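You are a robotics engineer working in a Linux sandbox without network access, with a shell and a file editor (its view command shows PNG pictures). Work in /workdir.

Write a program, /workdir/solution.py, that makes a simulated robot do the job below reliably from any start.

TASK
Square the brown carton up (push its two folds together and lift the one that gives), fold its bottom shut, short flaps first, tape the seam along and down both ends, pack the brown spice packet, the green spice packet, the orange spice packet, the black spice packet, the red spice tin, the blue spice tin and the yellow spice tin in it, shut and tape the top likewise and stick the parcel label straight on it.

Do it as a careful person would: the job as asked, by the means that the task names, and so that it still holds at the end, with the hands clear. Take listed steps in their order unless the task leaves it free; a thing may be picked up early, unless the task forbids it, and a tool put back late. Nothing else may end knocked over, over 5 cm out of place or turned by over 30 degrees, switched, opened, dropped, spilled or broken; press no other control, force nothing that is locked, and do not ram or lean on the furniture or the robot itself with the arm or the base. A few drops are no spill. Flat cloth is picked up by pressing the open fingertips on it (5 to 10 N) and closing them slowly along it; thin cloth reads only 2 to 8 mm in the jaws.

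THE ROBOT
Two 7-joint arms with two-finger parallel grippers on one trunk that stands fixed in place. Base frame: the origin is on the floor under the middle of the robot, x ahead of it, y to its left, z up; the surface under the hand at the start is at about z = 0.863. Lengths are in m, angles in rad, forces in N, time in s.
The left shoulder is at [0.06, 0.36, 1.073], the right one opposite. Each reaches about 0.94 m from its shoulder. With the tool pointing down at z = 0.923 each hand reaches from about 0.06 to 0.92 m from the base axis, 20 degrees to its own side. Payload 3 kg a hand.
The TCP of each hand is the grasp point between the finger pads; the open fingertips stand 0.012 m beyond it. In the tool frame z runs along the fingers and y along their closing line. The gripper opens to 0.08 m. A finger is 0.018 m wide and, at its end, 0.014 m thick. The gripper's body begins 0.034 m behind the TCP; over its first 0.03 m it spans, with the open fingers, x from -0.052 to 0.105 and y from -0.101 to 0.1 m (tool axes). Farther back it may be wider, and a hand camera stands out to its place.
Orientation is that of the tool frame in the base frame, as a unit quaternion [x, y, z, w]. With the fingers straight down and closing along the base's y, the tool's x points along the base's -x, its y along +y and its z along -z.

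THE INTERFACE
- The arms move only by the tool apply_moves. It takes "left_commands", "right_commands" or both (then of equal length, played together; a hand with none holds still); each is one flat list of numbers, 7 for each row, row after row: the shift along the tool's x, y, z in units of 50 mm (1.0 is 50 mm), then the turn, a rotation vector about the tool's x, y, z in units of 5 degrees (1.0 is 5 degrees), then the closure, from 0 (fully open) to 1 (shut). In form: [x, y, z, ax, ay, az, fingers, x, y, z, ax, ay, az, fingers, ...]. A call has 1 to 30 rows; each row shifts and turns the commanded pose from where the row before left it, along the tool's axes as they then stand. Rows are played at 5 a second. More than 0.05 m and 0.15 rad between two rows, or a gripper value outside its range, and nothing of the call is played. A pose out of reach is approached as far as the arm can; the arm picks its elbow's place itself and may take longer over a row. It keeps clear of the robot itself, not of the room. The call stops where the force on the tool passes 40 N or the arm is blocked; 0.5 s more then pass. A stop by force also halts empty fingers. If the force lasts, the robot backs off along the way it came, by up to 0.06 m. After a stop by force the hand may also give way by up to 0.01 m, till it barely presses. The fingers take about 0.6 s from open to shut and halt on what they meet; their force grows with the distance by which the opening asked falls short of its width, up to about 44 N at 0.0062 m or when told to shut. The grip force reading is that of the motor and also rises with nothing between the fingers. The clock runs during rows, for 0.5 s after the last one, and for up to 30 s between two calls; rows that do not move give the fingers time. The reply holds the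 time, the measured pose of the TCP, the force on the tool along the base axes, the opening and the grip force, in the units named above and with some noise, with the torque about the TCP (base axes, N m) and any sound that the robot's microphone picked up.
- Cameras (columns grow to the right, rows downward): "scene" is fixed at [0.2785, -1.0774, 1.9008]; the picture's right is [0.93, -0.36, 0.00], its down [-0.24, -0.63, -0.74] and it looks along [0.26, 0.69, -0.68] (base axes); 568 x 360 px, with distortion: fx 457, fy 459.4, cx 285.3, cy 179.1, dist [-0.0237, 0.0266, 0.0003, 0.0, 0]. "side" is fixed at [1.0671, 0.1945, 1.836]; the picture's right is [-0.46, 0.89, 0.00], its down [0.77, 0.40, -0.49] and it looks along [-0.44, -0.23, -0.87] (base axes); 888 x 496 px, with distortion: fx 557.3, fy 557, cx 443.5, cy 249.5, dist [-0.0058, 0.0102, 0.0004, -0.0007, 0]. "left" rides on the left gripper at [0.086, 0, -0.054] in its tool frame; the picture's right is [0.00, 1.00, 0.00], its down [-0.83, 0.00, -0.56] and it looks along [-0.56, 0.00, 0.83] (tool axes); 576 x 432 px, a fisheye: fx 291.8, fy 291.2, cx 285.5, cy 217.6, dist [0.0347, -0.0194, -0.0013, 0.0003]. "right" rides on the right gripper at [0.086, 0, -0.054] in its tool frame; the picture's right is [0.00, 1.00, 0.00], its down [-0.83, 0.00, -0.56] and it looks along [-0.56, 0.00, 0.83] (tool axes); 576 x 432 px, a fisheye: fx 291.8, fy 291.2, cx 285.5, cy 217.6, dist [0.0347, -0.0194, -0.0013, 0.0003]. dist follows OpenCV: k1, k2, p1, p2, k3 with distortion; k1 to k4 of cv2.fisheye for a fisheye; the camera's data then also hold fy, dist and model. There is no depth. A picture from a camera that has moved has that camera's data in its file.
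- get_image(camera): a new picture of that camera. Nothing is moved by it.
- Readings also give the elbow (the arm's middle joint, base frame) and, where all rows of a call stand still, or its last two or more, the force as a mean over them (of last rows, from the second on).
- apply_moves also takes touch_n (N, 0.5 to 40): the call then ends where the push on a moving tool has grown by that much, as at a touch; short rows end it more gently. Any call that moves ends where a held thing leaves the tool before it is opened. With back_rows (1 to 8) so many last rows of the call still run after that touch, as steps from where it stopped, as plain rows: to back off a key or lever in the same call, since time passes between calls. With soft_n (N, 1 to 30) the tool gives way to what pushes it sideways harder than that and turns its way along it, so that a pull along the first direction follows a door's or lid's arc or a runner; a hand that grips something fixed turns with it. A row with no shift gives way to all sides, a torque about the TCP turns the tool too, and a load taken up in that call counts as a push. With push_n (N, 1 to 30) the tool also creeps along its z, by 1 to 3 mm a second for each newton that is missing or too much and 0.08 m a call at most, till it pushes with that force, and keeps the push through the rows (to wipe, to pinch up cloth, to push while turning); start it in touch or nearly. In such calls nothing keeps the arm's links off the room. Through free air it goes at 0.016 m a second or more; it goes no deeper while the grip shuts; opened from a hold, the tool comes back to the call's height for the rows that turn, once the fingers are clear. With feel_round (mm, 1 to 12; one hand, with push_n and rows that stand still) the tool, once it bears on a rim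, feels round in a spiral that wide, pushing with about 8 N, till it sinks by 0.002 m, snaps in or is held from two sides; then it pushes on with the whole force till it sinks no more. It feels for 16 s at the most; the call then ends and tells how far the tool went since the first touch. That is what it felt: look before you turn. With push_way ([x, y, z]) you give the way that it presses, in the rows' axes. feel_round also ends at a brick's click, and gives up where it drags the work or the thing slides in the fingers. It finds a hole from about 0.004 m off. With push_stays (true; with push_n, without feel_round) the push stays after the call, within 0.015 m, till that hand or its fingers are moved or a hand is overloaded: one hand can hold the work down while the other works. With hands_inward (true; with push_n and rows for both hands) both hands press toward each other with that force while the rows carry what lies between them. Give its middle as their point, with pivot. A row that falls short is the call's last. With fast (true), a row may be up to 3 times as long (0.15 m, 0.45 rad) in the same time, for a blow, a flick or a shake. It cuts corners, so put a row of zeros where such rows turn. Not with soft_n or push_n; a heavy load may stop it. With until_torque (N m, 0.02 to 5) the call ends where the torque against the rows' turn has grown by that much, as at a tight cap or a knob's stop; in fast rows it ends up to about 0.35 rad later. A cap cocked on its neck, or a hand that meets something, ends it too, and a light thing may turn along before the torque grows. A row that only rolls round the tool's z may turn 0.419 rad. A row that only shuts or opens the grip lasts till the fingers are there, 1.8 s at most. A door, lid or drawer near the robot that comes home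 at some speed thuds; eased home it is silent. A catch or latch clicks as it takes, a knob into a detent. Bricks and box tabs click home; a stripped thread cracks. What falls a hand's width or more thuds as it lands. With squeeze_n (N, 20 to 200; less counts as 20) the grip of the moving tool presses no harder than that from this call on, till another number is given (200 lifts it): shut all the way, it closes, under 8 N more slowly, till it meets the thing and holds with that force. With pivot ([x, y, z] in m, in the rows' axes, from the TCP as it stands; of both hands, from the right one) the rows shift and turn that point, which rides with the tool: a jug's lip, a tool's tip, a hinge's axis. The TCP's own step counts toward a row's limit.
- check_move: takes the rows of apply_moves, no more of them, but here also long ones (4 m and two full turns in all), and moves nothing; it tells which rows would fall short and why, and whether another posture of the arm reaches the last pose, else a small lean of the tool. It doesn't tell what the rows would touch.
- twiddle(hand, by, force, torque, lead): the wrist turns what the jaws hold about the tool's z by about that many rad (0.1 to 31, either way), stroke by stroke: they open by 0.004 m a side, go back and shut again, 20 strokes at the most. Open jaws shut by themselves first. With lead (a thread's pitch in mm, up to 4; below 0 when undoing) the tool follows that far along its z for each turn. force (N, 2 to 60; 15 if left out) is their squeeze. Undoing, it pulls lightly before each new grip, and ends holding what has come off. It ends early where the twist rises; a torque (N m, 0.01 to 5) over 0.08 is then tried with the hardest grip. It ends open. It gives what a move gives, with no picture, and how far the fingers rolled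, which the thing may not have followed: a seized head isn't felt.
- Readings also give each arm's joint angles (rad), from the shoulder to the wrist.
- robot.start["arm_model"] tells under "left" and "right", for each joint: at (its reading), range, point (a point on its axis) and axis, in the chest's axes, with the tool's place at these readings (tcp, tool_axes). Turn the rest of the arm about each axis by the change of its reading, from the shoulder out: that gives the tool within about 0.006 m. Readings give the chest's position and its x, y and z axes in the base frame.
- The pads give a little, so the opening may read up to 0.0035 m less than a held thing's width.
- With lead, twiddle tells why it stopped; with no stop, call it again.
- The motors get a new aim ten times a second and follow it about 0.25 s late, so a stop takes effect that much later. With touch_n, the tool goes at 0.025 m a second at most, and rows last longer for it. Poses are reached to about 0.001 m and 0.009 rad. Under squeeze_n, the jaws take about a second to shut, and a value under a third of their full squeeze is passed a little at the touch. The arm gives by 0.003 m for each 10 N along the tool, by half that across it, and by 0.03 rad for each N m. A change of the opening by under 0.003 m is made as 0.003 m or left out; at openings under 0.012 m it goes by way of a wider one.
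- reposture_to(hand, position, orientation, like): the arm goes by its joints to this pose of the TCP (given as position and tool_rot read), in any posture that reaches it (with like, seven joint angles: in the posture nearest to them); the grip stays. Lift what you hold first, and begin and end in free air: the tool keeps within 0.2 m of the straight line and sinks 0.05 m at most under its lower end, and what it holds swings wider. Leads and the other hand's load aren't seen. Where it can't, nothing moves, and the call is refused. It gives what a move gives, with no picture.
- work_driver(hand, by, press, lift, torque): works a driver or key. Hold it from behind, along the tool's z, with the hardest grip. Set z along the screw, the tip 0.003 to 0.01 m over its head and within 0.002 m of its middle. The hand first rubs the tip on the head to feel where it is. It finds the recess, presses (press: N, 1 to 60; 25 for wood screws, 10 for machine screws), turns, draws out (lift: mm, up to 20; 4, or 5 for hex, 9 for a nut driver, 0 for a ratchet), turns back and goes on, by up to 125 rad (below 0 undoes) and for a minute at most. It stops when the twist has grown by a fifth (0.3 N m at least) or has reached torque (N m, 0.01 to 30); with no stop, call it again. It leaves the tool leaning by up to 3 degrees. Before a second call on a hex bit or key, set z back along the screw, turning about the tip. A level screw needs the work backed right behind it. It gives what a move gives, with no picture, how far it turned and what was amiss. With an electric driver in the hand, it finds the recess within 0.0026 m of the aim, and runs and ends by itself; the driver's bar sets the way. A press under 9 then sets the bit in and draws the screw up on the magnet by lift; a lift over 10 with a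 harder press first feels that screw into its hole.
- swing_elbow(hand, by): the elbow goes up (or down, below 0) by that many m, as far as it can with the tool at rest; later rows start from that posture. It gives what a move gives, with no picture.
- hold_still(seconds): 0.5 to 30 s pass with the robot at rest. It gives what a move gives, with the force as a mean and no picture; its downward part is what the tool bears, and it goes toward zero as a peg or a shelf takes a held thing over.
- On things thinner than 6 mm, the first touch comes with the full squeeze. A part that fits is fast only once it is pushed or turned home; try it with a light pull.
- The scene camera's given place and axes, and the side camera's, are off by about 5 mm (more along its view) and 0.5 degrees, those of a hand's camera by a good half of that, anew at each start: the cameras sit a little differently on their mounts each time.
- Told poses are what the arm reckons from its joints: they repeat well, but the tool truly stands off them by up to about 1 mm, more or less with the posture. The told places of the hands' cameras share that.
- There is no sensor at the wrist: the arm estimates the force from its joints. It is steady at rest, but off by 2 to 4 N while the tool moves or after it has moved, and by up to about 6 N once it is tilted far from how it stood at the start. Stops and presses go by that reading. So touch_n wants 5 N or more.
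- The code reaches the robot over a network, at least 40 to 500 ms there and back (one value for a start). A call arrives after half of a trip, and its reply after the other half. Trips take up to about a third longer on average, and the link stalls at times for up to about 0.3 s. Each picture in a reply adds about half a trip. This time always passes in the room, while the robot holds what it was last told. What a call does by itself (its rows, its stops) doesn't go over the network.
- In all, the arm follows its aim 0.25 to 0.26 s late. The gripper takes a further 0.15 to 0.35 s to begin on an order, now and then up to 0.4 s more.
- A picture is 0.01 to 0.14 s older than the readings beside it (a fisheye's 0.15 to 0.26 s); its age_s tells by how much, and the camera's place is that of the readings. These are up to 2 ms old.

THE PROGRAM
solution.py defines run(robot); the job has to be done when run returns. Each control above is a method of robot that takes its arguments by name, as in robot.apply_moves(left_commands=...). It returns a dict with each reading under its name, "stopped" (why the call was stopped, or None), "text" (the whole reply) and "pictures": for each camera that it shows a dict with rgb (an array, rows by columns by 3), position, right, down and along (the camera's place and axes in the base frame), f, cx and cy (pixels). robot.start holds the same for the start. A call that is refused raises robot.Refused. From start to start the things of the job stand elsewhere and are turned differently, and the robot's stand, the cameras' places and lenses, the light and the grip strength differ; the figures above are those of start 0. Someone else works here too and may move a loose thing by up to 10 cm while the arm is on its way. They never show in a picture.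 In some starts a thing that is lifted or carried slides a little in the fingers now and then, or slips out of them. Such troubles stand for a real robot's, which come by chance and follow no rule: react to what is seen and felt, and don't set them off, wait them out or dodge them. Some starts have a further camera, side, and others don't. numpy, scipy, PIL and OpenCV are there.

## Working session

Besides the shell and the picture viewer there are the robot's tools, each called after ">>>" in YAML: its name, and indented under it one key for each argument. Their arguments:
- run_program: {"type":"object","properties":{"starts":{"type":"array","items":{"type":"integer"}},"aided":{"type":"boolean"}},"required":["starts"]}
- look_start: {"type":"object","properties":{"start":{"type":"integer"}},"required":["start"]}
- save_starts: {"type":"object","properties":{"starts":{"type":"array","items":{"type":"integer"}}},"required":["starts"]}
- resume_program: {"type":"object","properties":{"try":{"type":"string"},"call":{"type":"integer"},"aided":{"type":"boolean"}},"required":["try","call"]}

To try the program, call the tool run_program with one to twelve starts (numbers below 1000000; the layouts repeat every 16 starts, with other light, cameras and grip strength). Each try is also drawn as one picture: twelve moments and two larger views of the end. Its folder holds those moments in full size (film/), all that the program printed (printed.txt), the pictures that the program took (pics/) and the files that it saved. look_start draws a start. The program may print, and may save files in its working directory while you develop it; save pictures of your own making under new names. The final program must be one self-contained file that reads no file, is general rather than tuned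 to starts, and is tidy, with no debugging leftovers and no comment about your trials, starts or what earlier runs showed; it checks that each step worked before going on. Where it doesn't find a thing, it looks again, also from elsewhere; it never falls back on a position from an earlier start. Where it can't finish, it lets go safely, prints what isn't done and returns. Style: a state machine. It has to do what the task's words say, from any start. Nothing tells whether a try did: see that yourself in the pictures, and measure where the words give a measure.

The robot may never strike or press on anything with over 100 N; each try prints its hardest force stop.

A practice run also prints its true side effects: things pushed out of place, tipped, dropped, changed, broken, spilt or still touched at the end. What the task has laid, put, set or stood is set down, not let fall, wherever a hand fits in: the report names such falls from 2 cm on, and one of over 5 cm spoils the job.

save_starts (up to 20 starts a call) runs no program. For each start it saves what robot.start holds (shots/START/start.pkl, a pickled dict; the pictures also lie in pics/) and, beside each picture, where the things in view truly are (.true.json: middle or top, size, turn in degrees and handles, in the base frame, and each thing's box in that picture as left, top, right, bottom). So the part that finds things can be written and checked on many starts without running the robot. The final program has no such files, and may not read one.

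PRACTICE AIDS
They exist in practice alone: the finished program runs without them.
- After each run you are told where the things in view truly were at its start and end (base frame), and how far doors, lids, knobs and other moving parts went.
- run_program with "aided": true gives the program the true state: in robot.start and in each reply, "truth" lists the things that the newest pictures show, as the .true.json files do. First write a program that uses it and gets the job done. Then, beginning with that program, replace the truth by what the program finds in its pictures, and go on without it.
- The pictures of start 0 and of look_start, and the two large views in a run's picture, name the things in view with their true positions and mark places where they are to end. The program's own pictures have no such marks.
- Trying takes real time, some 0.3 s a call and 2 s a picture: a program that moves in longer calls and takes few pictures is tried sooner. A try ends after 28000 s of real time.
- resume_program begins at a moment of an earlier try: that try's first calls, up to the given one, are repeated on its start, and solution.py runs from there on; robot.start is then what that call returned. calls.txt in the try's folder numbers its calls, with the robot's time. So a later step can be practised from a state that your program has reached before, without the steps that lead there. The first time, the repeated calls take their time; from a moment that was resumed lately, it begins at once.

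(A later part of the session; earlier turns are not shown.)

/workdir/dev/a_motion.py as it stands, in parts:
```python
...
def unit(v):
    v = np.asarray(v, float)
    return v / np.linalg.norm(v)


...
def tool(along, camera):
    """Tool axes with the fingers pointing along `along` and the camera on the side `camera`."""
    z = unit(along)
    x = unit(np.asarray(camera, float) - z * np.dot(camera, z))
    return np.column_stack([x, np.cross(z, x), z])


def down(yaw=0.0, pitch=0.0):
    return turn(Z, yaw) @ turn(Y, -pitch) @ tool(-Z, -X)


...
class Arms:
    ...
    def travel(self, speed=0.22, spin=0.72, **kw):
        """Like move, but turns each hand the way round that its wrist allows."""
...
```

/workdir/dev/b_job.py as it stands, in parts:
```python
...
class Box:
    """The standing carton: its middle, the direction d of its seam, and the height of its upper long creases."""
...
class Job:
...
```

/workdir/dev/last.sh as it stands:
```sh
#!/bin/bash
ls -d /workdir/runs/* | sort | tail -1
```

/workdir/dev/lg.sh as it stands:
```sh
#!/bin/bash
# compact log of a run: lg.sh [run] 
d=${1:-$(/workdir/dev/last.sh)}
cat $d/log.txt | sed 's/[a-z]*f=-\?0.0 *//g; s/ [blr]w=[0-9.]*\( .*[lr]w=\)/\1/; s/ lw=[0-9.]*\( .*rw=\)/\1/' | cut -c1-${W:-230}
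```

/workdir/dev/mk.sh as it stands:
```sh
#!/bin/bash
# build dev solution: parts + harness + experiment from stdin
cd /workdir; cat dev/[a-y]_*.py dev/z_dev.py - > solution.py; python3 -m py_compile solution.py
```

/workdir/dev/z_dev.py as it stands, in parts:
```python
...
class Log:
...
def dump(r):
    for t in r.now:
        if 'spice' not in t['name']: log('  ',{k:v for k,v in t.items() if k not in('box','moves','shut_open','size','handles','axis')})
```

```bash
cd /workdir; ls runs/038_start12 runs/038_start12/pics runs/038_start12/film; sed -n '/def run/,$p' runs/038_start12/solution.py; W=200 dev/lg.sh runs/038_start12 | sed -n 25,60p
```

```text
runs/038_start12:
calls.txt
film
film.png
log.txt
pics
printed.txt
solution.py

runs/038_start12/film:
00_337s.png
01_356s.png
02_396s.png
03_417s.png
04_463s.png
05_488s.png
06_544s.png
07_550s.png
08_582s.png
09_614s.png
10_666s.png
11_666s.png

runs/038_start12/pics:
340_left.json
340_left.png
347_scene.json
347_scene.png
352_scene.json
352_scene.png
360_scene.json
360_scene.png
364_left.json
364_left.png
399_left.json
399_left.png
400_scene.json
400_scene.png
def run(robot):
    r=Log(robot); j=Job(r); A=j.arms
    box=Box((0.517,-0.0468),142.5,0.103)
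    new=Box((0.535,0.02),170,0.103)
    A.travel(**{h:[j.pinch_pose(box,k,0.1)] for h,k in SIDE.items()})
    j.turn_box(box,new); box=new
    r.get_image(camera='scene'); dump(r)
    j.fold_short(box)
    r.get_image(camera='scene')
    j.fold_long(box)
    r.get_image(camera='scene')
    j.hold_flaps(box)
    r.get_image(camera='left'); dump(r)
    o=np.array([0.465,-0.3454,0.892])
    j.take_gun(o,-3.3)
    j.tape(box)
    j.return_gun(box,o,-3.3)
    A.move(left=[j.long_pose(box,1,0.04,0.06,0.03)]); A.travel(left=[([0.40,0.15,1.1],down()),([0.30,0.07,1.05],down())])
    r.get_image(camera='left')
    r.get_image(camera='scene')
#16  t577 L(0.5443,0.0661,0.9845) F(0.1,-4.7,6.5) o0.0798 C(0.521,-0.067,0.915) y170 t90 btf=87.3 bw=90.8 fbf=90.0 ftf=89.2 ltf=89.7 rtf=89.7  
#17 hold_still t579 L(0.5443,0.0661,0.9843) F(0.4,-5.2,5.9) o0.0798 R(0.5269,-0.0279,0.9831) F(-0.3,0.6,2.6) o0.0798 C(0.521,-0.067,0.915) y170 t90 btf=87.7 bw=90.8 fbf=90.0 ftf=89.2 ltf=89.7 rtf=89.7
#18  t582 L(0.5616,0.1696,1.0721) F(-0.2,-2.2,-1.9) o0.0798 R(0.5081,-0.1288,1.0720) F(0.1,-0.3,-0.8) o0.0801 C(0.521,-0.067,0.915) y170 t90 btf=47.4 bw=90.8 fbf=90.0 ftf=51.6 ltf=88.0 rtf=87.7  
#19 img scene C(0.521,-0.067,0.915) y170 t90 btf=47.4 bw=90.8 fbf=90.0 ftf=51.6 ltf=88.0 rtf=87.7
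#20  t585 L(0.4654,0.0327,1.0803) F(-0.3,-1.0,-0.1) o0.0749 C(0.521,-0.067,0.915) y170 t90 btf=47.4 ftf=51.6 ltf=88.0 rtf=87.7 rw=89.2  
#21  t588 L(0.4664,0.0323,0.9823) F(-1.7,0.1,8.9) o0.0403 C(0.521,-0.067,0.915) y170 t90 btf=90.2 ftf=90.1 rbf=89.7 rtf=89.9 rw=89.2  
#22  t590 L(0.4663,0.0322,0.9820) F(-1.9,0.7,12.9) o0.0403 C(0.521,-0.067,0.915) y170 t90 btf=90.3 ftf=90.3 rbf=89.7 rtf=90.0 rw=89.2  
#23 img left C(0.521,-0.067,0.915) y170 t90 btf=90.3 ftf=90.3 rbf=89.7 rtf=90.0 rw=89.2
   {'name': 'brown carton', 'centre': [0.521, -0.067, 0.915], 'yaw': 170.0, 'tilt': 90, 'foot_top_z': [0.865, 0.966]}
   {'name': 'brown carton inside', 'top': [0.536, 0.018, 0.871], 'yaw': 170.0}
   {'name': 'parcel label', 'centre': [0.671, -0.505, 0.938], 'yaw': -93.0, 'tilt': 0, 'foot_top_z': [0.937, 0.939]}
   {'name': 'brown carton right top flap', 'centre': [0.458, 0.033, 0.962], 'pivot': [0.415, 0.04, 0.962], 'now': 90.0}
   {'name': 'brown carton back top flap', 'centre': [0.542, 0.062, 0.966], 'pivot': [0.55, 0.104, 0.966], 'now': 90.3}
   {'name': 'brown carton right wall', 'centre': [0.415, 0.04, 0.915], 'pivot': [0.403, -0.044, 0.915], 'now': 89.2}
   {'name': 'brown carton front top flap', 'centre': [0.529, -0.024, 0.966], 'pivot': [0.521, -0.067, 0.966], 'now': 90.3}
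   {'name': 'brown carton right bottom flap', 'centre': [0.458, 0.033, 0.868], 'pivot': [0.415, 0.04, 0.869], 'now': 89.7}
   {'name': 'brown carton back wall', 'centre': [0.55, 0.104, 0.915], 'pivot': [0.431, 0.123, 0.915], 'now': 90.8}
#24  t594 R(0.5147,-0.3487,0.9412) F(-0.3,2.0,-0.1) o0.0493 C(0.521,-0.067,0.915) y170 t90 btf=90.3 ftf=90.3 rbf=89.7 rtf=90.0 rw=89.2  
#25  t595 R(0.5142,-0.3487,0.9392) F(-0.1,0.4,0.6) o0.0493 C(0.521,-0.067,0.915) y170 t90 btf=90.3 ftf=90.3 rbf=89.7 rtf=90.0 rw=89.2  
#26  t596 R(0.5143,-0.3489,0.8889) F(-1.0,0.1,-1.0) o0.0493 C(0.521,-0.067,0.915) y170 t90 btf=90.3 ftf=90.3 rbf=89.7 rtf=90.0 rw=89.2  
#27  t598 R(0.5147,-0.3484,0.8892) F(-2.2,0.9,0.0) o0.0220 C(0.521,-0.067,0.915) y170 t90 btf=90.3 ftf=90.3 rbf=89.7 rtf=90.0 rw=89.2  
#28  t601 R(0.5143,-0.3474,1.1397) F(-0.7,0.6,-4.5) o0.0220 C(0.521,-0.067,0.915) y170 t90 btf=90.3 ftf=90.3 rbf=89.7 rtf=90.0 rw=89.2  
#29  t606 R(0.6239,0.0067,1.2676) F(0.2,-3.2,-6.1) o0.0220 C(0.521,-0.067,0.915) y170 t90 btf=90.3 ftf=90.3 rbf=89.7 rtf=90.0 rw=89.2  
#30  t609 R(0.7288,-0.0113,1.0815) F(1.4,-3.9,-7.1) o0.0220 C(0.521,-0.067,0.915) y170 t90 btf=90.3 ftf=90.3 rbf=89.7 rtf=90.0 rw=89.2  
#31  t610 R(0.7302,-0.0128,1.0819) F(0.6,-4.1,-6.4) o0.0220 C(0.521,-0.067,0.915) y170 t90 btf=90.3 ftf=90.3 rbf=89.7 rtf=90.0 rw=89.2  
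#32  t614 R(0.7149,-0.0094,1.1556) F(2.6,-2.7,-5.9) o0.0220 C(0.521,-0.067,0.915) y170 t90 btf=90.3 ftf=90.3 rbf=89.7 rtf=90.0 rw=89.2  heard: rip, snap, rip
#33  t615 R(0.6076,0.0084,1.1674) F(0.5,-4.3,-6.0) o0.0220 C(0.521,-0.067,0.915) y170 t90 btf=90.3 ftf=90.3 rbf=89.7 rtf=90.0 rw=89.2  
#34  t616 R(0.6076,0.0093,1.1681) F(2.1,-2.7,-6.6) o0.0220 C(0.521,-0.067,0.915) y170 t90 btf=90.3 ftf=90.3 rbf=89.7 rtf=90.0 rw=89.2  
#35  t618 R(0.6074,0.0095,1.1671) F(2.5,-2.7,-4.1) o0.0220 C(0.521,-0.067,0.915) y170 t90 btf=90.3 ftf=90.3 rbf=89.7 rtf=90.0 rw=89.2  
#36  t619 R(0.6076,0.0097,1.1669) F(2.1,-1.7,0.5) o0.0220 C(0.521,-0.067,0.915) y170 t90 btf=90.3 ftf=90.3 rbf=89.7 rtf=90.0 rw=89.2  heard: rip
#37  t621 R(0.5410,0.0211,1.1667) F(2.6,-3.5,-0.8) o0.0220 C(0.521,-0.067,0.915) y170 t90 btf=90.3 ftf=90.3 rbf=89.7 rtf=90.0 rw=89.2  heard: rip
#38  t625 L(0.5163,0.0866,0.9826) F(0.3,-2.5,6.2) o0.0794 C(0.521,-0.067,0.915) y170 t90 bbf=90.0 btf=90.3 bw=90.8 ftf=90.3 rtf=90.0  
#39  t628 L(0.5164,0.0866,0.9824) F(-5.1,-2.2,18.0) o0.0794 C(0.521,-0.067,0.915) y170 t90 bbf=90.0 btf=90.3 bw=90.8 ftf=90.3 rtf=90.0  
#40  t630 R(0.4459,0.0374,1.1137) F(3.5,-1.4,-4.9) o0.0220 C(0.521,-0.067,0.915) y170 t90 bbf=90.0 btf=90.3 bw=90.8 ftf=90.3 rtf=90.0  
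#41  t631 R(0.4459,0.0373,1.1137) F(1.3,-3.3,-5.8) o0.0220 C(0.521,-0.067,0.915) y170 t90 bbf=90.0 btf=90.3 bw=90.8 ftf=90.3 rtf=90.0  
#42  t633 R(0.4462,0.0374,1.1121) F(1.7,-2.7,-1.6) o0.0220 C(0.521,-0.067,0.915) y170 t90 bbf=90.0 btf=90.3 bw=90.8 ftf=90.3 rtf=90.0  
```

```bash
cd /workdir; cat dev/cam.py dev/mont.py dev/kin.py dev/lay.py; cat shots/12/pics/*scene.true.json | head -60
```

```text
import json, numpy as np, cv2
from PIL import Image
def load(f):
    f=f[:-4] if f.endswith('.png') else f
    d=json.load(open(f+'.json')); d['rgb']=np.array(Image.open(f+'.png').convert('RGB')); return d
def project(c,P):
    P=np.asarray(P,float); d=P-np.array(c['position'])
    x,y,z=d@np.array(c['right']),d@np.array(c['down']),d@np.array(c['along'])
    k=c['dist']
    if c['model']=='fisheye':
        r=np.hypot(x,y); th=np.arctan2(r,z); t2=th*th
        s=th*(1+t2*(k[0]+t2*(k[1]+t2*(k[2]+t2*k[3]))))/np.maximum(r,1e-9); u,v=x*s,y*s; ok=th<1.12
    else:
        ok=z>0.02; z=np.maximum(z,0.02); a,b=x/z,y/z; r2=a*a+b*b; ok&=r2<1.5
        s=1+r2*(k[0]+r2*(k[1]+r2*k[4])); u=a*s+2*k[2]*a*b+k[3]*(r2+2*a*a); v=b*s+k[2]*(r2+2*b*b)+2*k[3]*a*b
    return np.stack([np.where(ok,u*c['f']+c['cx'],-99),np.where(ok,v*c['fy']+c['cy'],-99)],-1)
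def ray(c,uv):
    p=np.array(uv,float).reshape(-1,1,2); K=np.array([[c['f'],0,c['cx']],[0,c['fy'],c['cy']],[0,0,1]])
    q=(cv2.fisheye.undistortPoints(p,K,np.array(c['dist'],float)) if c['model']=='fisheye' else cv2.undistortPoints(p,K,np.array(c['dist'],float))).reshape(-1,2)
    d=q[:,:1]*np.array(c['right'])+q[:,1:]*np.array(c['down'])+np.array(c['along']); return d/np.linalg.norm(d,axis=1,keepdims=True)
def plane(c,o,a,b,na,nb,res):
    "image with rows along a, columns along b, from origin o"
    i,j=np.mgrid[0:na,0:nb]; P=np.array(o)+i[...,None]*res*np.array(a)+j[...,None]*res*np.array(b)
    m=project(c,P).astype(np.float32); return cv2.remap(c['rgb'],m[...,0],m[...,1],cv2.INTER_CUBIC)
def top(c,z,x0,x1,y0,y1,res,grid=None):
    im=plane(c,[x1,y1,z],[-1,0,0],[0,-1,0],int(round((x1-x0)/res)),int(round((y1-y0)/res)),res).copy()
    if grid:
        o=im.copy()
        for x in np.arange(np.ceil(x0/grid),x1/grid)*grid:
            r=int(round((x1-x)/res)); cv2.line(o,(0,r),(im.shape[1],r),(0,255,255),1); cv2.putText(im,'%.2f'%x,(0,r-2),0,0.35,(255,0,0)); cv2.putText(o,'%.2f'%x,(0,r-2),0,0.35,(255,0,0))
        for y in np.arange(np.ceil(y0/grid),y1/grid)*grid:
            r=int(round((y1-y)/res)); cv2.line(o,(r,0),(r,im.shape[0]),(0,255,255),1); cv2.putText(im,'%.2f'%y,(r+1,10),0,0.35,(255,0,0)); cv2.putText(o,'%.2f'%y,(r+1,10),0,0.35,(255,0,0))
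        im=cv2.addWeighted(im,0.7,o,0.3,0)
    return im
def save(f,ims,cols):
    h=max(i.shape[0] for i in ims); w=max(i.shape[1] for i in ims); W=np.zeros((h*((len(ims)+cols-1)//cols),w*cols,3),np.uint8)
    for k,i in enumerate(ims): W[(k//cols)*h:(k//cols)*h+i.shape[0],(k%cols)*w:(k%cols)*w+i.shape[1]]=i if i.ndim==3 else i[...,None]
    Image.fromarray(W).save(f)
import sys,glob
from PIL import Image, ImageDraw
# usage: mont.py out cols scale files... ; suffix :r rotates
out,cols,sc=sys.argv[1],int(sys.argv[2]),float(sys.argv[3])
ims=[]
for f in sys.argv[4:]:
    r=f.endswith(':r'); f=f[:-2] if r else f
    im=Image.open(f).convert('RGB')
    if r: im=im.rotate(180)
    im=im.resize((int(im.width*sc),int(im.height*sc)),Image.LANCZOS)
    ImageDraw.Draw(im).text((4,4),f.split('/')[-1],fill=(255,255,0)); ims.append(im)
w=max(i.width for i in ims);h=max(i.height for i in ims)
W=Image.new('RGB',(w*cols,h*((len(ims)+cols-1)//cols)))
for k,im in enumerate(ims): W.paste(im,((k%cols)*w,(k//cols)*h))
W.save(out)
import pickle,numpy as np,math
from scipy.spatial.transform import Rotation as Ro
_s=pickle.load(open('/workdir/shots/12/start.pkl','rb'))
CH=np.array(_s['chest position'])
def rot(a,t):
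    x,y,z=a; c,s=math.cos(t),math.sin(t); C=1-c
    return np.array([[c+x*x*C,x*y*C-z*s,x*z*C+y*s],[y*x*C+z*s,c+y*y*C,y*z*C-x*s],[z*x*C-y*s,z*y*C+x*s,c+z*z*C]])
class Arm:
    def __init__(s,h):
        m=_s['arm_model'][h]; s.at=np.array(m['at']); s.ax=np.array(m['axis']); s.ax/=np.linalg.norm(s.ax,axis=1)[:,None]
        s.pt=np.array(m['point'])+CH; s.tcp=np.array(m['tcp'])+CH; s.R=Ro.from_matrix(np.array(m['tool_axes']).T).as_matrix(); s.rg=np.array(m['range']); s.h=h
    def fk(s,q):
        R=np.eye(3); t=np.zeros(3); P=[];A=[]
        for i in range(7):
            P.append(R@s.pt[i]+t); A.append(R@s.ax[i])
            Q=rot(s.ax[i],q[i]-s.at[i]); t=t+R@(s.pt[i]-Q@s.pt[i]); R=R@Q
        return R@s.tcp+t,R@s.R,np.array(P),np.array(A)
    def ik(s,p,R,q,it=60,pull=0.0):
        q=np.array(q,float); mid=s.rg.mean(1); half=(s.rg[:,1]-s.rg[:,0])/2
        for k in range(it):
            c,C,P,A=s.fk(q); e=np.r_[p-c,0.3*Ro.from_matrix(R@C.T).as_rotvec()]
            if np.linalg.norm(e)<2e-4 and (pull==0 or k>10): return q,True
            J=np.r_[np.cross(A,c-P).T,0.3*A.T]; Ji=J.T@np.linalg.inv(J@J.T+1e-4*np.eye(6))
            d=Ji@e
            if pull and k<10:
                u=(q-mid)/half; d+=(np.eye(7)-Ji@J)@(-pull*u**7)
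            m=np.abs(d).max(); q=np.clip(q+d*min(1,0.4/max(m,1e-9)),s.rg[:,0],s.rg[:,1])
        return q,np.linalg.norm(e)<1e-3
    def margin(s,q): return np.minimum(q-s.rg[:,0],s.rg[:,1]-q).min()
    def sols(s,p,R,n=40,seed=0):
        g=np.random.default_rng(seed); o=[]
        for _ in range(n):
            q,ok=s.ik(p,R,g.uniform(s.rg[:,0],s.rg[:,1]),pull=0.3)
            if ok: o.append(q)
        return sorted(o,key=lambda q:-s.margin(q))
    def show(s,q):
        c,C,P,A=s.fk(q); return 'q=%s m=%.2f elb=%s wr=%s'%(np.round(q,2).tolist(),s.margin(q),np.round(P[3],2).tolist(),np.round(P[4],2).tolist())
ARM={h:Arm(h) for h in('left','right')}
def follow(h,poses,q,pull=0.2):
    a=ARM[h]; o=[]
    for p,R in poses:
        q,ok=a.ik(np.array(p,float),R,q,pull=pull); o.append((q,ok))
    return o
def balls(h,q):
    "spheres (centre, radius) covering the arm"
    c,C,P,A=ARM[h].fk(q); o=[]
    def seg(p,q,r,n): o.extend((p+(q-p)*t,r) for t in np.linspace(0,1,n))
    seg(P[1]-[0,0,0.25],P[1],0.07,3); seg(P[1],P[2],0.065,5); seg(P[2],P[3],0.065,2)
    f=P[4]-A[4]*np.dot(P[4]-P[3],A[4]); seg(P[3],f,0.062,2); seg(f,P[4],0.058,7)
    w=c-0.207*C[:,2]; seg(P[4],w,0.058,2); seg(w-0.04*C[:,2],c-0.12*C[:,2],0.047,4)
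    seg(c+C@[0,-0.075,-0.068],c+C@[0,0.075,-0.068],0.033,5); o.append((c+C@[0.09,0,-0.066],0.026)); o.append((c+C@[-0.04,0,-0.063],0.024)); o.append((c+C@[0,0,-0.01],0.02))
    return np.array([x[0] for x in o]),np.array([x[1] for x in o])
def gap(a,b): return (np.linalg.norm(a[0][:,None]-b[0][None],axis=2)-a[1][:,None]-b[1][None]).min()
import sys; sys.path.insert(0,'/workdir/dev')
from cam import *
import pickle
def mosaic(s,z=0.863,x0=0.15,x1=1.1,y0=-0.8,y1=0.65,res=0.002):
    acc=None
    ims=[]
    for n in ('left','right'):
        c=load(f'shots/{s}/pics/000_{n}.png')
        ims.append((top(c,z,x0,x1,y0,y1,res),c))
    H,W=ims[0][0].shape[:2]
    yy=y1-np.arange(W)*res
    mid=(ims[0][1]['position'][1]+ims[1][1]['position'][1])/2
    im=np.where((yy>mid)[None,:,None],ims[0][0],ims[1][0]).copy()
    o=im.copy()
    for x in np.arange(0.2,1.1,0.1):
        r=int(round((x1-x)/res)); cv2.line(o,(0,r),(W,r),(0,255,255),1); cv2.putText(im,'%.1f'%x,(0,r-2),0,0.4,(255,255,0)); cv2.putText(o,'%.1f'%x,(0,r-2),0,0.4,(255,255,0))
    for y in np.arange(-0.7,0.65,0.1):
        r=int(round((y1-y)/res)); cv2.line(o,(r,0),(r,H),(0,255,255),1); cv2.putText(im,'%.1f'%y,(r+1,H-4),0,0.4,(255,255,0)); cv2.putText(o,'%.1f'%y,(r+1,H-4),0,0.4,(255,255,0))
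    im=cv2.addWeighted(im,0.75,o,0.25,0); cv2.putText(im,str(s),(30,30),0,1,(255,0,0),2)
    return im
if __name__=='__main__':
    save('v/m.png',[mosaic(int(s)) for s in sys.argv[1:]],2)
{"time_s": 0.0, "things": [{"name": "brown carton", "centre": [0.602, 0.064, 0.865], "size": [0.24, 0.101, 0.004], "yaw": -101.0, "tilt": 0, "foot_top_z": [0.863, 0.866]}, {"name": "spice packet", "centre": [0.744, 0.444, 0.882], "size": [0.07, 0.044, 0.038], "yaw": 120.0, "tilt": 0, "foot_top_z": [0.863, 0.901], "box": [473, 246, 512, 280]}, {"name": "brown carton inside", "top": [0.558, 0.072, 0.951], "size": [0.228, 0.158], "yaw": -101.0}, {"name": "spice packet", "centre": [0.47, 0.273, 0.882], "size": [0.07, 0.044, 0.038], "yaw": -100.0, "tilt": 0, "foot_top_z": [0.863, 0.901], "box": [382, 177, 410, 198]}, {"name": "spice packet", "centre": [0.468, 0.425, 0.882], "size": [0.07, 0.044, 0.038], "yaw": 10.0, "tilt": 0, "foot_top_z": [0.863, 0.901], "box": [433, 173, 462, 200]}, {"name": "spice packet", "centre": [0.712, 0.275, 0.882], "size": [0.07, 0.044, 0.038], "yaw": -146.0, "tilt": 0, "foot_top_z": [0.863, 0.901], "box": [401, 235, 437, 271]}, {"name": "spice tin", "centre": [0.392, 0.135, 0.882], "size": [0.048, 0.048, 0.039], "yaw": -170.0, "tilt": 0, "foot_top_z": [0.863, 0.902], "box": [337, 161, 354, 180]}, {"name": "spice tin", "centre": [0.362, 0.234, 0.882], "size": [0.048, 0.048, 0.039], "yaw": -122.0, "tilt": 0, "foot_top_z": [0.863, 0.902], "box": [367, 155, 385, 173]}, {"name": "spice tin", "centre": [0.604, 0.298, 0.882], "size": [0.048, 0.048, 0.039], "yaw": -111.0, "tilt": 0, "foot_top_z": [0.863, 0.902], "box": [406, 209, 428, 232]}, {"name": "parcel label", "centre": [0.671, -0.505, 0.938], "size": [0.076, 0.114, 0.0], "yaw": -93.0, "tilt": 0, "foot_top_z": [0.937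, 0.939], "box": [74, 212, 123, 248]}, {"name": "brown carton back top flap", "centre": [0.663, -0.12, 0.875], "handles": [[0.698, -0.126, 0.875]], "moves": "turns", "axis": [0.18, 0.98, 0.0], "pivot": [0.621, -0.112, 0.875], "now": 0.0, "shut_open": [90.0, 0.0], "box": [210, 223, 306, 262]}, {"name": "brown carton back wall", "centre": [0.571, -0.103, 0.875], "moves": "turns", "axis": [-0.98, 0.18, 0.0], "pivot": [0.549, -0.221, 0.873], "now": 178.0, "shut_open": [90.0, 0.0], "box": [219, 197, 313, 236]}, {"name": "brown carton right top flap", "centre": [0.653, -0.154, 0.868], "handles": [[0.687, -0.16, 0.868]], "moves": "turns", "axis": [-0.18, -0.98, 0.03], "pivot": [0.611, -0.146, 0.868], "now": -0.0, "shut_open": [90.0, 0.0], "box": [226, 251, 274, 259]}, {"name": "brown carton front top flap", "centre": [0.694, 0.047, 0.865], "handles": [[0.729, 0.041, 0.865]], "moves": "turns", "axis": [-0.18, -0.98, 0.0], "pivot": [0.652, 0.055, 0.865], "now": 0.0, "shut_open": [90.0, 0.0], "box": [276, 237, 372, 274]}, {"name": "brown carton back bottom flap", "centre": [0.479, -0.086, 0.875], "handles": [[0.438, -0.118, 0.875]], "moves": "turns", "axis": [-0.18, -0.98, 0.0], "pivot": [0.521, -0.094, 0.875], "now": 0.0, "shut_open": [90.0, 0.0], "box": [231, 178, 315, 207]}, {"name": "brown carton left top flap", "centre": [0.697, 0.082, 0.872], "handles": [[0.731, 0.076, 0.872]], "moves": "turns", "axis": [0.18, 0.98, -0.03], "pivot": [0.655, 0.09, 0.872], "now": 0.0, "shut_open": [90.0, 0.0], "box": [304, 234, 372, 272]}]}
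```

```bash
cd /workdir; for r in 021 022 027 028 029 030 031 032 033 038; do echo == $r; grep -n "heard" runs/${r}_start12/log.txt | sed 's/C(.*t90//; s/[a-z]*=[-0-9.]* *//g' | cut -c1-170; done; W=120 dev/lg.sh runs/038_start12 | sed -n 60,80p; tail -30 runs/038_start12/printed.txt
```

```text
== 021
19:#13  t228 R(0.6870,-0.0426,1.1933) F(5.6,-5.7,-7.5) o0.0220  heard: rip
22:#15  t230 R(0.6862,-0.0428,1.2133) F(5.2,-5.3,-7.0) o0.0220  heard: rip
25:#17  t233 R(0.6858,-0.0430,1.2335) F(4.9,-5.3,-7.8) o0.0220  heard: rip
29:#20  t235 R(0.6795,-0.0399,1.2486) F(4.6,-3.4,-2.7) o0.0220  heard: rip
32:#22  t238 R(0.6544,-0.0304,1.2483) F(3.0,-1.9,2.5) o0.0220  heard: rip
35:#24  t240 R(0.6167,-0.0169,1.2482) F(2.9,-3.8,3.1) o0.0220  heard: rip
38:#26  t243 R(0.5787,-0.0037,1.2483) F(2.7,-4.5,3.3) o0.0220  heard: rip
== 022
1:#1  t245 R(0.5624,0.0043,1.2482) F(4.5,-4.9,10.9) o0.0220  heard: rip
14:#11  t263 R(0.3951,0.0650,1.2276) F(-2.3,-4.4,15.1) o0.0283  heard: rip, rip, rip, snap
== 027
31:#20  t220 R(0.7406,-0.0062,1.2241) F(5.2,-3.8,-6.7) o0.0220  heard: rip
32:#21  t223 R(0.7154,-0.0032,1.2460) F(12.8,-6.5,8.8) o0.0238  heard: rip
39:#28  t231 R(0.6150,0.0128,1.2427) F(16.9,-5.3,-6.4) o0.0374  heard: rip
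40:#29  t236 L(0.5140,0.1097,1.0545) F(-0.1,-1.6,-0.2) o0.0801  heard: snap, thud
== 028
14:#13  t229 R(0.6037,0.0213,1.2560) F(1.6,-2.8,0.3) o0.0220  heard: rip
15:#14  t232 R(0.5369,0.0318,1.2555) F(1.2,-3.6,-1.7) o0.0220  heard: rip
17:#16  t236 L(0.5125,0.1126,1.0664) F(-14.4,0.0,31.7) o0.0794  heard: rip
22:#21  t244 R(0.4450,0.0460,1.2022) F(1.3,-3.7,0.4) o0.0220  heard: rip
24:#23  t249 R(0.2862,0.0705,1.2023) F(0.1,-3.1,-0.2) o0.0220  heard: rip, rip, rip
== 029
8:#8  t229 R(0.6883,0.0074,1.2204) F(6.3,-5.1,-6.6) o0.0224  heard: rip
== 030
5:#4  t223 R(0.7646,-0.0025,1.2226) F(2.6,-3.6,-5.0) o0.0220  heard: rip
9:#8  t228 R(0.6029,0.0232,1.2559) F(0.5,-3.3,-1.1) o0.0220  heard: rip
11:#10  t232 R(0.5360,0.0338,1.2560) F(2.0,-3.8,1.6) o0.0220  heard: rip
19:#18  t249 R(0.2796,0.0745,1.1953) F(1.8,-4.4,0.8) o0.0220  heard: rip, rip, rip
22:#20  t253 R(0.2658,0.0768,1.1278) F(-1.1,-2.6,6.5) o0.0301  heard: rip
26:#23  t255 R(0.3015,0.0717,1.1587) F(-0.1,-2.2,9.1) o0.0318  heard: rip
28:#25  t257 R(0.3363,0.0665,1.1791) F(-1.8,-2.0,15.5) o0.0343  heard: rip
29:#26  t260 R(0.2681,0.0763,1.2677) F(0.9,-3.7,-7.8) o0.0231  heard: rip
== 031
4:#4  t255 R(0.2602,0.0775,1.1734) F(-3.6,-1.6,-6.9) o0.0220  heard: rip
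6:#6  t257 R(0.2647,0.0766,1.1735) F(-4.9,-3.4,-5.6) o0.0224  heard: rip
7:#7  t258 R(0.2644,0.0774,1.1491) F(-4.1,-2.8,-4.9) o0.0224  heard: rip
19:#18  t269 R(0.2672,0.0754,1.2672) F(1.1,-2.8,-6.4) o0.0227  heard: snap
== 032
== 033
34:#17  t286 R(0.2691,0.0758,1.2568) F(1.8,-3.3,-6.5) o0.0231  heard: snap
== 038
50:#32  t614 R(0.7149,-0.0094,1.1556) F(2.6,-2.7,-5.9) o0.0220  heard: rip, snap, rip
54:#36  t619 R(0.6076,0.0097,1.1669) F(2.1,-1.7,0.5) o0.0220  heard: rip
55:#37  t621 R(0.5410,0.0211,1.1667) F(2.6,-3.5,-0.8) o0.0220  heard: rip
63:#45  t639 R(0.2888,0.0652,1.1093) F(1.6,-3.6,0.4) o0.0220  heard: rip, rip, rip
65:#47  t644 R(0.2730,0.0680,1.0319) F(-3.7,-3.9,-5.3) o0.0220  heard: rip, snap, rip
66:#48  t648 R(0.2440,0.0732,1.1563) F(0.5,-4.1,-6.7) o0.0220  heard: snap
#42  t633 R(0.4462,0.0374,1.1121) F(1.7,-2.7,-1.6) o0.0220 C(0.521,-0.067,0.915) y170 t90 bbf=90.0 btf=90.3 bw=90.8 ftf=
#43  t634 R(0.4464,0.0374,1.1100) F(0.3,-3.1,0.7) o0.0220 C(0.521,-0.067,0.915) y170 t90 bbf=90.0 btf=90.3 bw=90.8 ftf=9
#44  t635 R(0.4463,0.0374,1.1099) F(0.3,-3.1,0.8) o0.0220 C(0.521,-0.067,0.915) y170 t90 bbf=90.0 btf=90.3 bw=90.8 ftf=9
#45  t639 R(0.2888,0.0652,1.1093) F(1.6,-3.6,0.4) o0.0220 C(0.521,-0.067,0.915) y170 t90 bbf=90.0 btf=90.3 bw=90.8 ftf=9
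#46  t642 R(0.2604,0.0697,1.0882) F(0.6,-2.9,-6.1) o0.0220 C(0.521,-0.067,0.915) y170 t90 bbf=90.0 btf=90.3 bw=90.8 ftf=
#47  t644 R(0.2730,0.0680,1.0319) F(-3.7,-3.9,-5.3) o0.0220 C(0.522,-0.067,0.915) y170 t90 bbf=90.0 btf=90.3 bw=90.8 ftf
#48  t648 R(0.2440,0.0732,1.1563) F(0.5,-4.1,-6.7) o0.0220 C(0.522,-0.067,0.915) y170 t90 bbf=90.0 btf=90.3 bw=90.8 ftf=
#49  t654 R(0.5128,-0.3455,0.9599) F(-0.5,1.8,-1.8) o0.0220 C(0.522,-0.067,0.915) y170 t90 bbf=90.0 btf=90.3 bw=90.8 ftf
#50  t655 R(0.5148,-0.3476,0.9199) F(-0.8,1.0,-6.2) o0.0220 C(0.522,-0.067,0.915) y170 t90 bbf=90.0 btf=90.3 bw=90.8 ftf
#51  t656 R(0.5145,-0.3495,0.9198) F(-1.2,2.2,-4.7) o0.0220 C(0.522,-0.067,0.915) y170 t90 bbf=90.0 btf=90.3 bw=90.8 ftf
#52  t658 R(0.5145,-0.3492,0.8914) F(-2.2,1.7,-3.8) o0.0220 C(0.522,-0.067,0.915) y170 t90 bbf=90.0 btf=90.3 bw=90.8 ftf
#53  t660 R(0.5145,-0.3489,1.0398) F(0.0,1.4,-0.7) o0.0500 C(0.522,-0.067,0.915) y170 t90 bbf=90.0 btf=90.3 bw=90.8 ftf=
#54  t661 L(0.5155,0.0848,1.0234) F(0.1,-1.7,-1.0) o0.0794 C(0.522,-0.067,0.915) y170 t90 btf=90.3 ftf=90.2 ltf=90.0 rtf
#55  t666 L(0.2998,0.0691,1.0419) F(-0.3,-0.8,-1.7) o0.0794 C(0.522,-0.067,0.915) y170 t90 btf=90.3 ftf=90.2 rbf=89.7 rt
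#56 img left C(0.522,-0.067,0.915) y170 t90 btf=90.3 ftf=90.2 rbf=89.7 rtf=90.0 rw=89.2
#57 img scene C(0.522,-0.067,0.915) y170 t90 btf=90.3 ftf=90.2 rbf=89.7 rtf=90.0 rw=89.2
```

```bash
cd /workdir
tail -3 runs/038_start12/calls.txt
dev/mk.sh <<'E'
def look(r,A,hand,eye,at,up=None):
    eye,at=np.array(eye,float),np.array(at,float); a=unit(at-eye)
    side=unit(np.cross(a,Z)) if up is None else unit(up)
    # camera looks along -0.56x+0.83z of the tool; tool y is horizontal
    for y in (side,-side):
        dn=np.cross(a,y)
        z=0.83*a-0.56*dn; x=np.cross(y,z)
        if z[2]<a[2]+1e-6: break
    R=tool(z,x); p=eye-R@[0.086,0,-0.054]
    A.travel(**{hand:[(p,R)]}); r.hold_still(seconds=0.5); return r.get_image(camera=hand)
def run(robot):
    r=Log(robot); j=Job(r); A=j.arms
    box=Box((0.5355,0.0187),170.3,0.103)
    look(r,A,'left',box.at(0.27,0,0.1),box.at(0.12,0,-0.05))
    A.travel(left=[([0.4,0.2,1.15],down())])
    look(r,A,'left',box.at(-0.21,0.0,0.13),box.at(-0.12,0,-0.05))
    A.travel(left=[([0.5,0.3,1.15],down())])
    look(r,A,'right',[0.56,-0.5,1.1],[0.67,-0.505,0.93])
    look(r,A,'right',[0.65,-0.36,1.04],[0.67,-0.505,0.92])
    dump(r)
E
```

```text
332 665.5 s apply_moves
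333 665.5 s get_image
334 665.6 s get_image
```

>>> resume_program:
  try: "runs/038_start12"
  call: 334
  aided: true

```text
start 12: the program ran to its end; ended at 690 s after 14 calls; force stops 0; side effects: none; picture: runs/039_start12/film.png
truly, at the start (base frame, m): brown carton middle [0.602, 0.064, 0.865], turned -101.0 degrees; spice packet middle [0.744, 0.444, 0.882], turned 120.0 degrees; brown carton inside top [0.558, 0.072, 0.951], turned -101.0 degrees; spice packet middle [0.47, 0.273, 0.882], turned -100.0 degrees; spice packet middle [0.468, 0.425, 0.882], turned 10.0 degrees; spice packet middle [0.712, 0.275, 0.882], turned -146.0 degrees; spice tin middle [0.392, 0.135, 0.882], turned -170.0 degrees; spice tin middle [0.362, 0.234, 0.882], turned -122.0 degrees; spice tin middle [0.604, 0.298, 0.882], turned -111.0 degrees; parcel label middle [0.671, -0.505, 0.938], turned -93.0 degrees; brown carton back top flap middle [0.663, -0.12, 0.875], turned to 0.0 degrees (shut 90.0, open 0.0); brown carton back wall middle [0.571, -0.103, 0.875], turned to 178.0 degrees (shut 90.0, open 0.0); brown carton right top flap middle [0.653, -0.154, 0.868], turned to -0.0 degrees (shut 90.0, open 0.0); brown carton front top flap middle [0.694, 0.047, 0.865], turned to 0.0 degrees (shut 90.0, open 0.0); brown carton back bottom flap middle [0.479, -0.086, 0.875], turned to 0.0 degrees (shut 90.0, open 0.0); brown carton left top flap middle [0.697, 0.082, 0.872], turned to 0.0 degrees (shut 90.0, open 0.0)
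truly, at the end (base frame, m): brown carton middle [0.522, -0.067, 0.915], turned 170.0 degrees; brown carton inside top [0.537, 0.018, 0.871], turned 170.0 degrees; spice packet middle [0.458, 0.072, 0.889], turned -102.0 degrees; spice tin middle [0.503, -0.005, 0.889], turned -92.0 degrees; parcel label middle [0.671, -0.505, 0.938], turned -93.0 degrees; label feeder middle [0.697, -0.506, 0.9], turned -93.0 degrees; red tape gun middle [0.563, -0.335, 0.892], turned -3.0 degrees; brown carton back top flap middle [0.543, 0.062, 0.966], turned to 90.3 degrees (shut 90.0, open 0.0); brown carton back wall middle [0.55, 0.104, 0.915], turned to 90.8 degrees (shut 90.0, open 0.0); brown carton right top flap middle [0.459, 0.033, 0.962], turned to 90.0 degrees (shut 90.0, open 0.0); brown carton right wall middle [0.416, 0.04, 0.915], turned to 89.2 degrees (shut 90.0, open 0.0); brown carton left top flap middle [0.613, 0.004, 0.962], turned to 90.0 degrees (shut 90.0, open 0.0); brown carton front top flap middle [0.529, -0.025, 0.966], turned to 90.2 degrees (shut 90.0, open 0.0); brown carton left wall middle [0.656, -0.003, 0.915], turned to 89.2 degrees (shut 90.0, open 0.0)
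truly, parts that move: brown carton back top flap turns from 90 (shut) to 0 (open) degrees: 0 at the start, 0 to 90.3 on the way, 90.3 at the end; brown carton back wall turns from 90 (shut) to 0 (open) degrees: 178 at the start, 90.8 to 178 on the way, 90.8 at the end; brown carton right top flap turns from 90 (shut) to 0 (open) degrees: -0 at the start, -0 to 119.7 on the way, 90 at the end; brown carton front top flap turns from 90 (shut) to 0 (open) degrees: 0 at the start, 0 to 90.3 on the way, 90.2 at the end; brown carton back bottom flap turns from 90 (shut) to 0 (open) degrees: 0 at the start, 0 to 90 on the way, 90 at the end; brown carton left top flap turns from 90 (shut) to 0 (open) degrees: 0 at the start, -1.5 to 117.1 on the way, 90 at the end; brown carton right wall turns from 90 (shut) to 0 (open) degrees: 89.2 at the start, 89.2 to 89.2 on the way, 89.2 at the end; brown carton left wall turns from 90 (shut) to 0 (open) degrees: 89.2 at the start, 89.2 to 89.2 on the way, 89.2 at the end
```

```bash
cd /workdir; ls runs/039_start12/pics; P=runs/039_start12/pics; python3 dev/mont.py v/m.png 2 1.4 $(for f in $P/*.png; do echo $f:r; done); W=150 dev/lg.sh
```

```text
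403_scene.json
403_scene.png
406_left.json
406_left.png
410_left.json
410_left.png
414_right.json
414_right.png
417_right.json
417_right.png
#1  t667 L(0.3632,0.0484,1.0304) F(-0.5,-2.4,-1.7) o0.0794 C(0.522,-0.067,0.915) y170 t90 btf=90.3 ftf=90.2 rbf=89.7 rtf=90.0 rw=89.2  
#2 hold_still t668 L(0.3633,0.0486,1.0302) F(-0.6,-2.3,-1.8) o0.0794 R(0.5149,-0.3495,1.0392) F(0.1,2.0,0.2) o0.0500 C(0.522,-0.067,0.915) y170 t90 bt
#3 img left C(0.522,-0.067,0.915) y170 t90 btf=90.3 ftf=90.2 ltf=90.0 rtf=90.0 rw=89.2
#4  t670 L(0.3999,0.2010,1.1504) F(0.3,-2.6,-1.8) o0.0794 C(0.522,-0.067,0.915) y170 t90 btf=90.3 ftf=90.2 ltf=90.0 rtf=90.0 rw=89.2  
#5  t676 L(0.6659,-0.0018,1.0322) F(-0.9,-1.2,-1.3) o0.0794 C(0.522,-0.067,0.915) y170 t90 btf=90.3 ftf=90.2 ltf=90.0 rtf=90.0 rw=89.2  
#6 hold_still t677 L(0.6658,-0.0017,1.0318) F(-1.0,-1.3,-1.2) o0.0794 R(0.5149,-0.3494,1.0392) F(-1.7,1.5,0.1) o0.0500 C(0.522,-0.067,0.915) y170 t90 
#7 img left C(0.522,-0.067,0.915) y170 t90 btf=90.3 ftf=90.2 ltf=90.0 rtf=90.0 rw=89.2
#8  t682 L(0.4988,0.3012,1.1504) F(0.5,-1.9,-1.5) o0.0794 C(0.522,-0.067,0.915) y170 t90 btf=90.3 ftf=90.2 ltf=90.0 rtf=90.0 rw=89.2  
#9  t684 R(0.6457,-0.5036,1.0432) F(-1.0,2.9,-1.2) o0.0500 C(0.522,-0.067,0.915) y170 t90 btf=90.3 ftf=90.2 ltf=90.0 rtf=90.0 rw=89.2  
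#10 hold_still t686 L(0.4992,0.3008,1.1502) F(-0.6,-1.2,-0.8) o0.0794 R(0.6453,-0.5036,1.0435) F(-1.5,2.0,-0.9) o0.0500 C(0.522,-0.067,0.915) y170 t90
#11 img right C(0.522,-0.067,0.915) y170 t90 btf=90.3 fbf=90.0 ftf=90.2 ltf=90.0 rtf=90.0 rw=89.2
#12  t689 R(0.6636,-0.4561,1.0131) F(-1.2,2.4,-0.9) o0.0500 C(0.522,-0.067,0.915) y170 t90 btf=90.3 fbf=90.0 ftf=90.2 ltf=90.0 rtf=90.0 rw=89.2  
#13 hold_still t690 L(0.4994,0.3008,1.1502) F(-0.9,-1.2,-0.6) o0.0794 R(0.6636,-0.4561,1.0131) F(-1.2,2.5,-0.8) o0.0500 C(0.522,-0.067,0.915) y170 t90
#14 img right C(0.522,-0.067,0.915) y170 t90 btf=90.3 ftf=90.2 ltf=90.0 rtf=90.0 rw=89.2
   {'name': 'brown carton', 'centre': [0.522, -0.067, 0.915], 'yaw': 170.0, 'tilt': 90, 'foot_top_z': [0.865, 0.966]}
   {'name': 'brown carton inside', 'top': [0.537, 0.018, 0.871], 'yaw': 170.0}
   {'name': 'parcel label', 'centre': [0.671, -0.505, 0.938], 'yaw': -93.0, 'tilt': 0, 'foot_top_z': [0.937, 0.939]}
   {'name': 'label feeder', 'centre': [0.697, -0.506, 0.9], 'yaw': -93.0, 'tilt': 0, 'foot_top_z': [0.863, 0.938]}
   {'name': 'red tape gun', 'centre': [0.563, -0.335, 0.892], 'yaw': -3.0, 'tilt': 0, 'foot_top_z': [0.863, 0.921]}
   {'name': 'brown carton back top flap', 'centre': [0.543, 0.062, 0.966], 'pivot': [0.55, 0.104, 0.966], 'now': 90.3}
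   {'name': 'brown carton back wall', 'centre': [0.55, 0.104, 0.915], 'pivot': [0.432, 0.123, 0.915], 'now': 90.8}
   {'name': 'brown carton right top flap', 'centre': [0.459, 0.033, 0.962], 'pivot': [0.416, 0.04, 0.962], 'now': 90.0}
   {'name': 'brown carton right wall', 'centre': [0.416, 0.04, 0.915], 'pivot': [0.404, -0.044, 0.915], 'now': 89.2}
   {'name': 'brown carton left top flap', 'centre': [0.613, 0.004, 0.962], 'pivot': [0.656, -0.003, 0.962], 'now': 90.0}
   {'name': 'brown carton front top flap', 'centre': [0.529, -0.025, 0.966], 'pivot': [0.522, -0.067, 0.966], 'now': 90.2}
   {'name': 'brown carton left wall', 'centre': [0.656, -0.003, 0.915], 'pivot': [0.668, 0.082, 0.915], 'now': 89.2}
```

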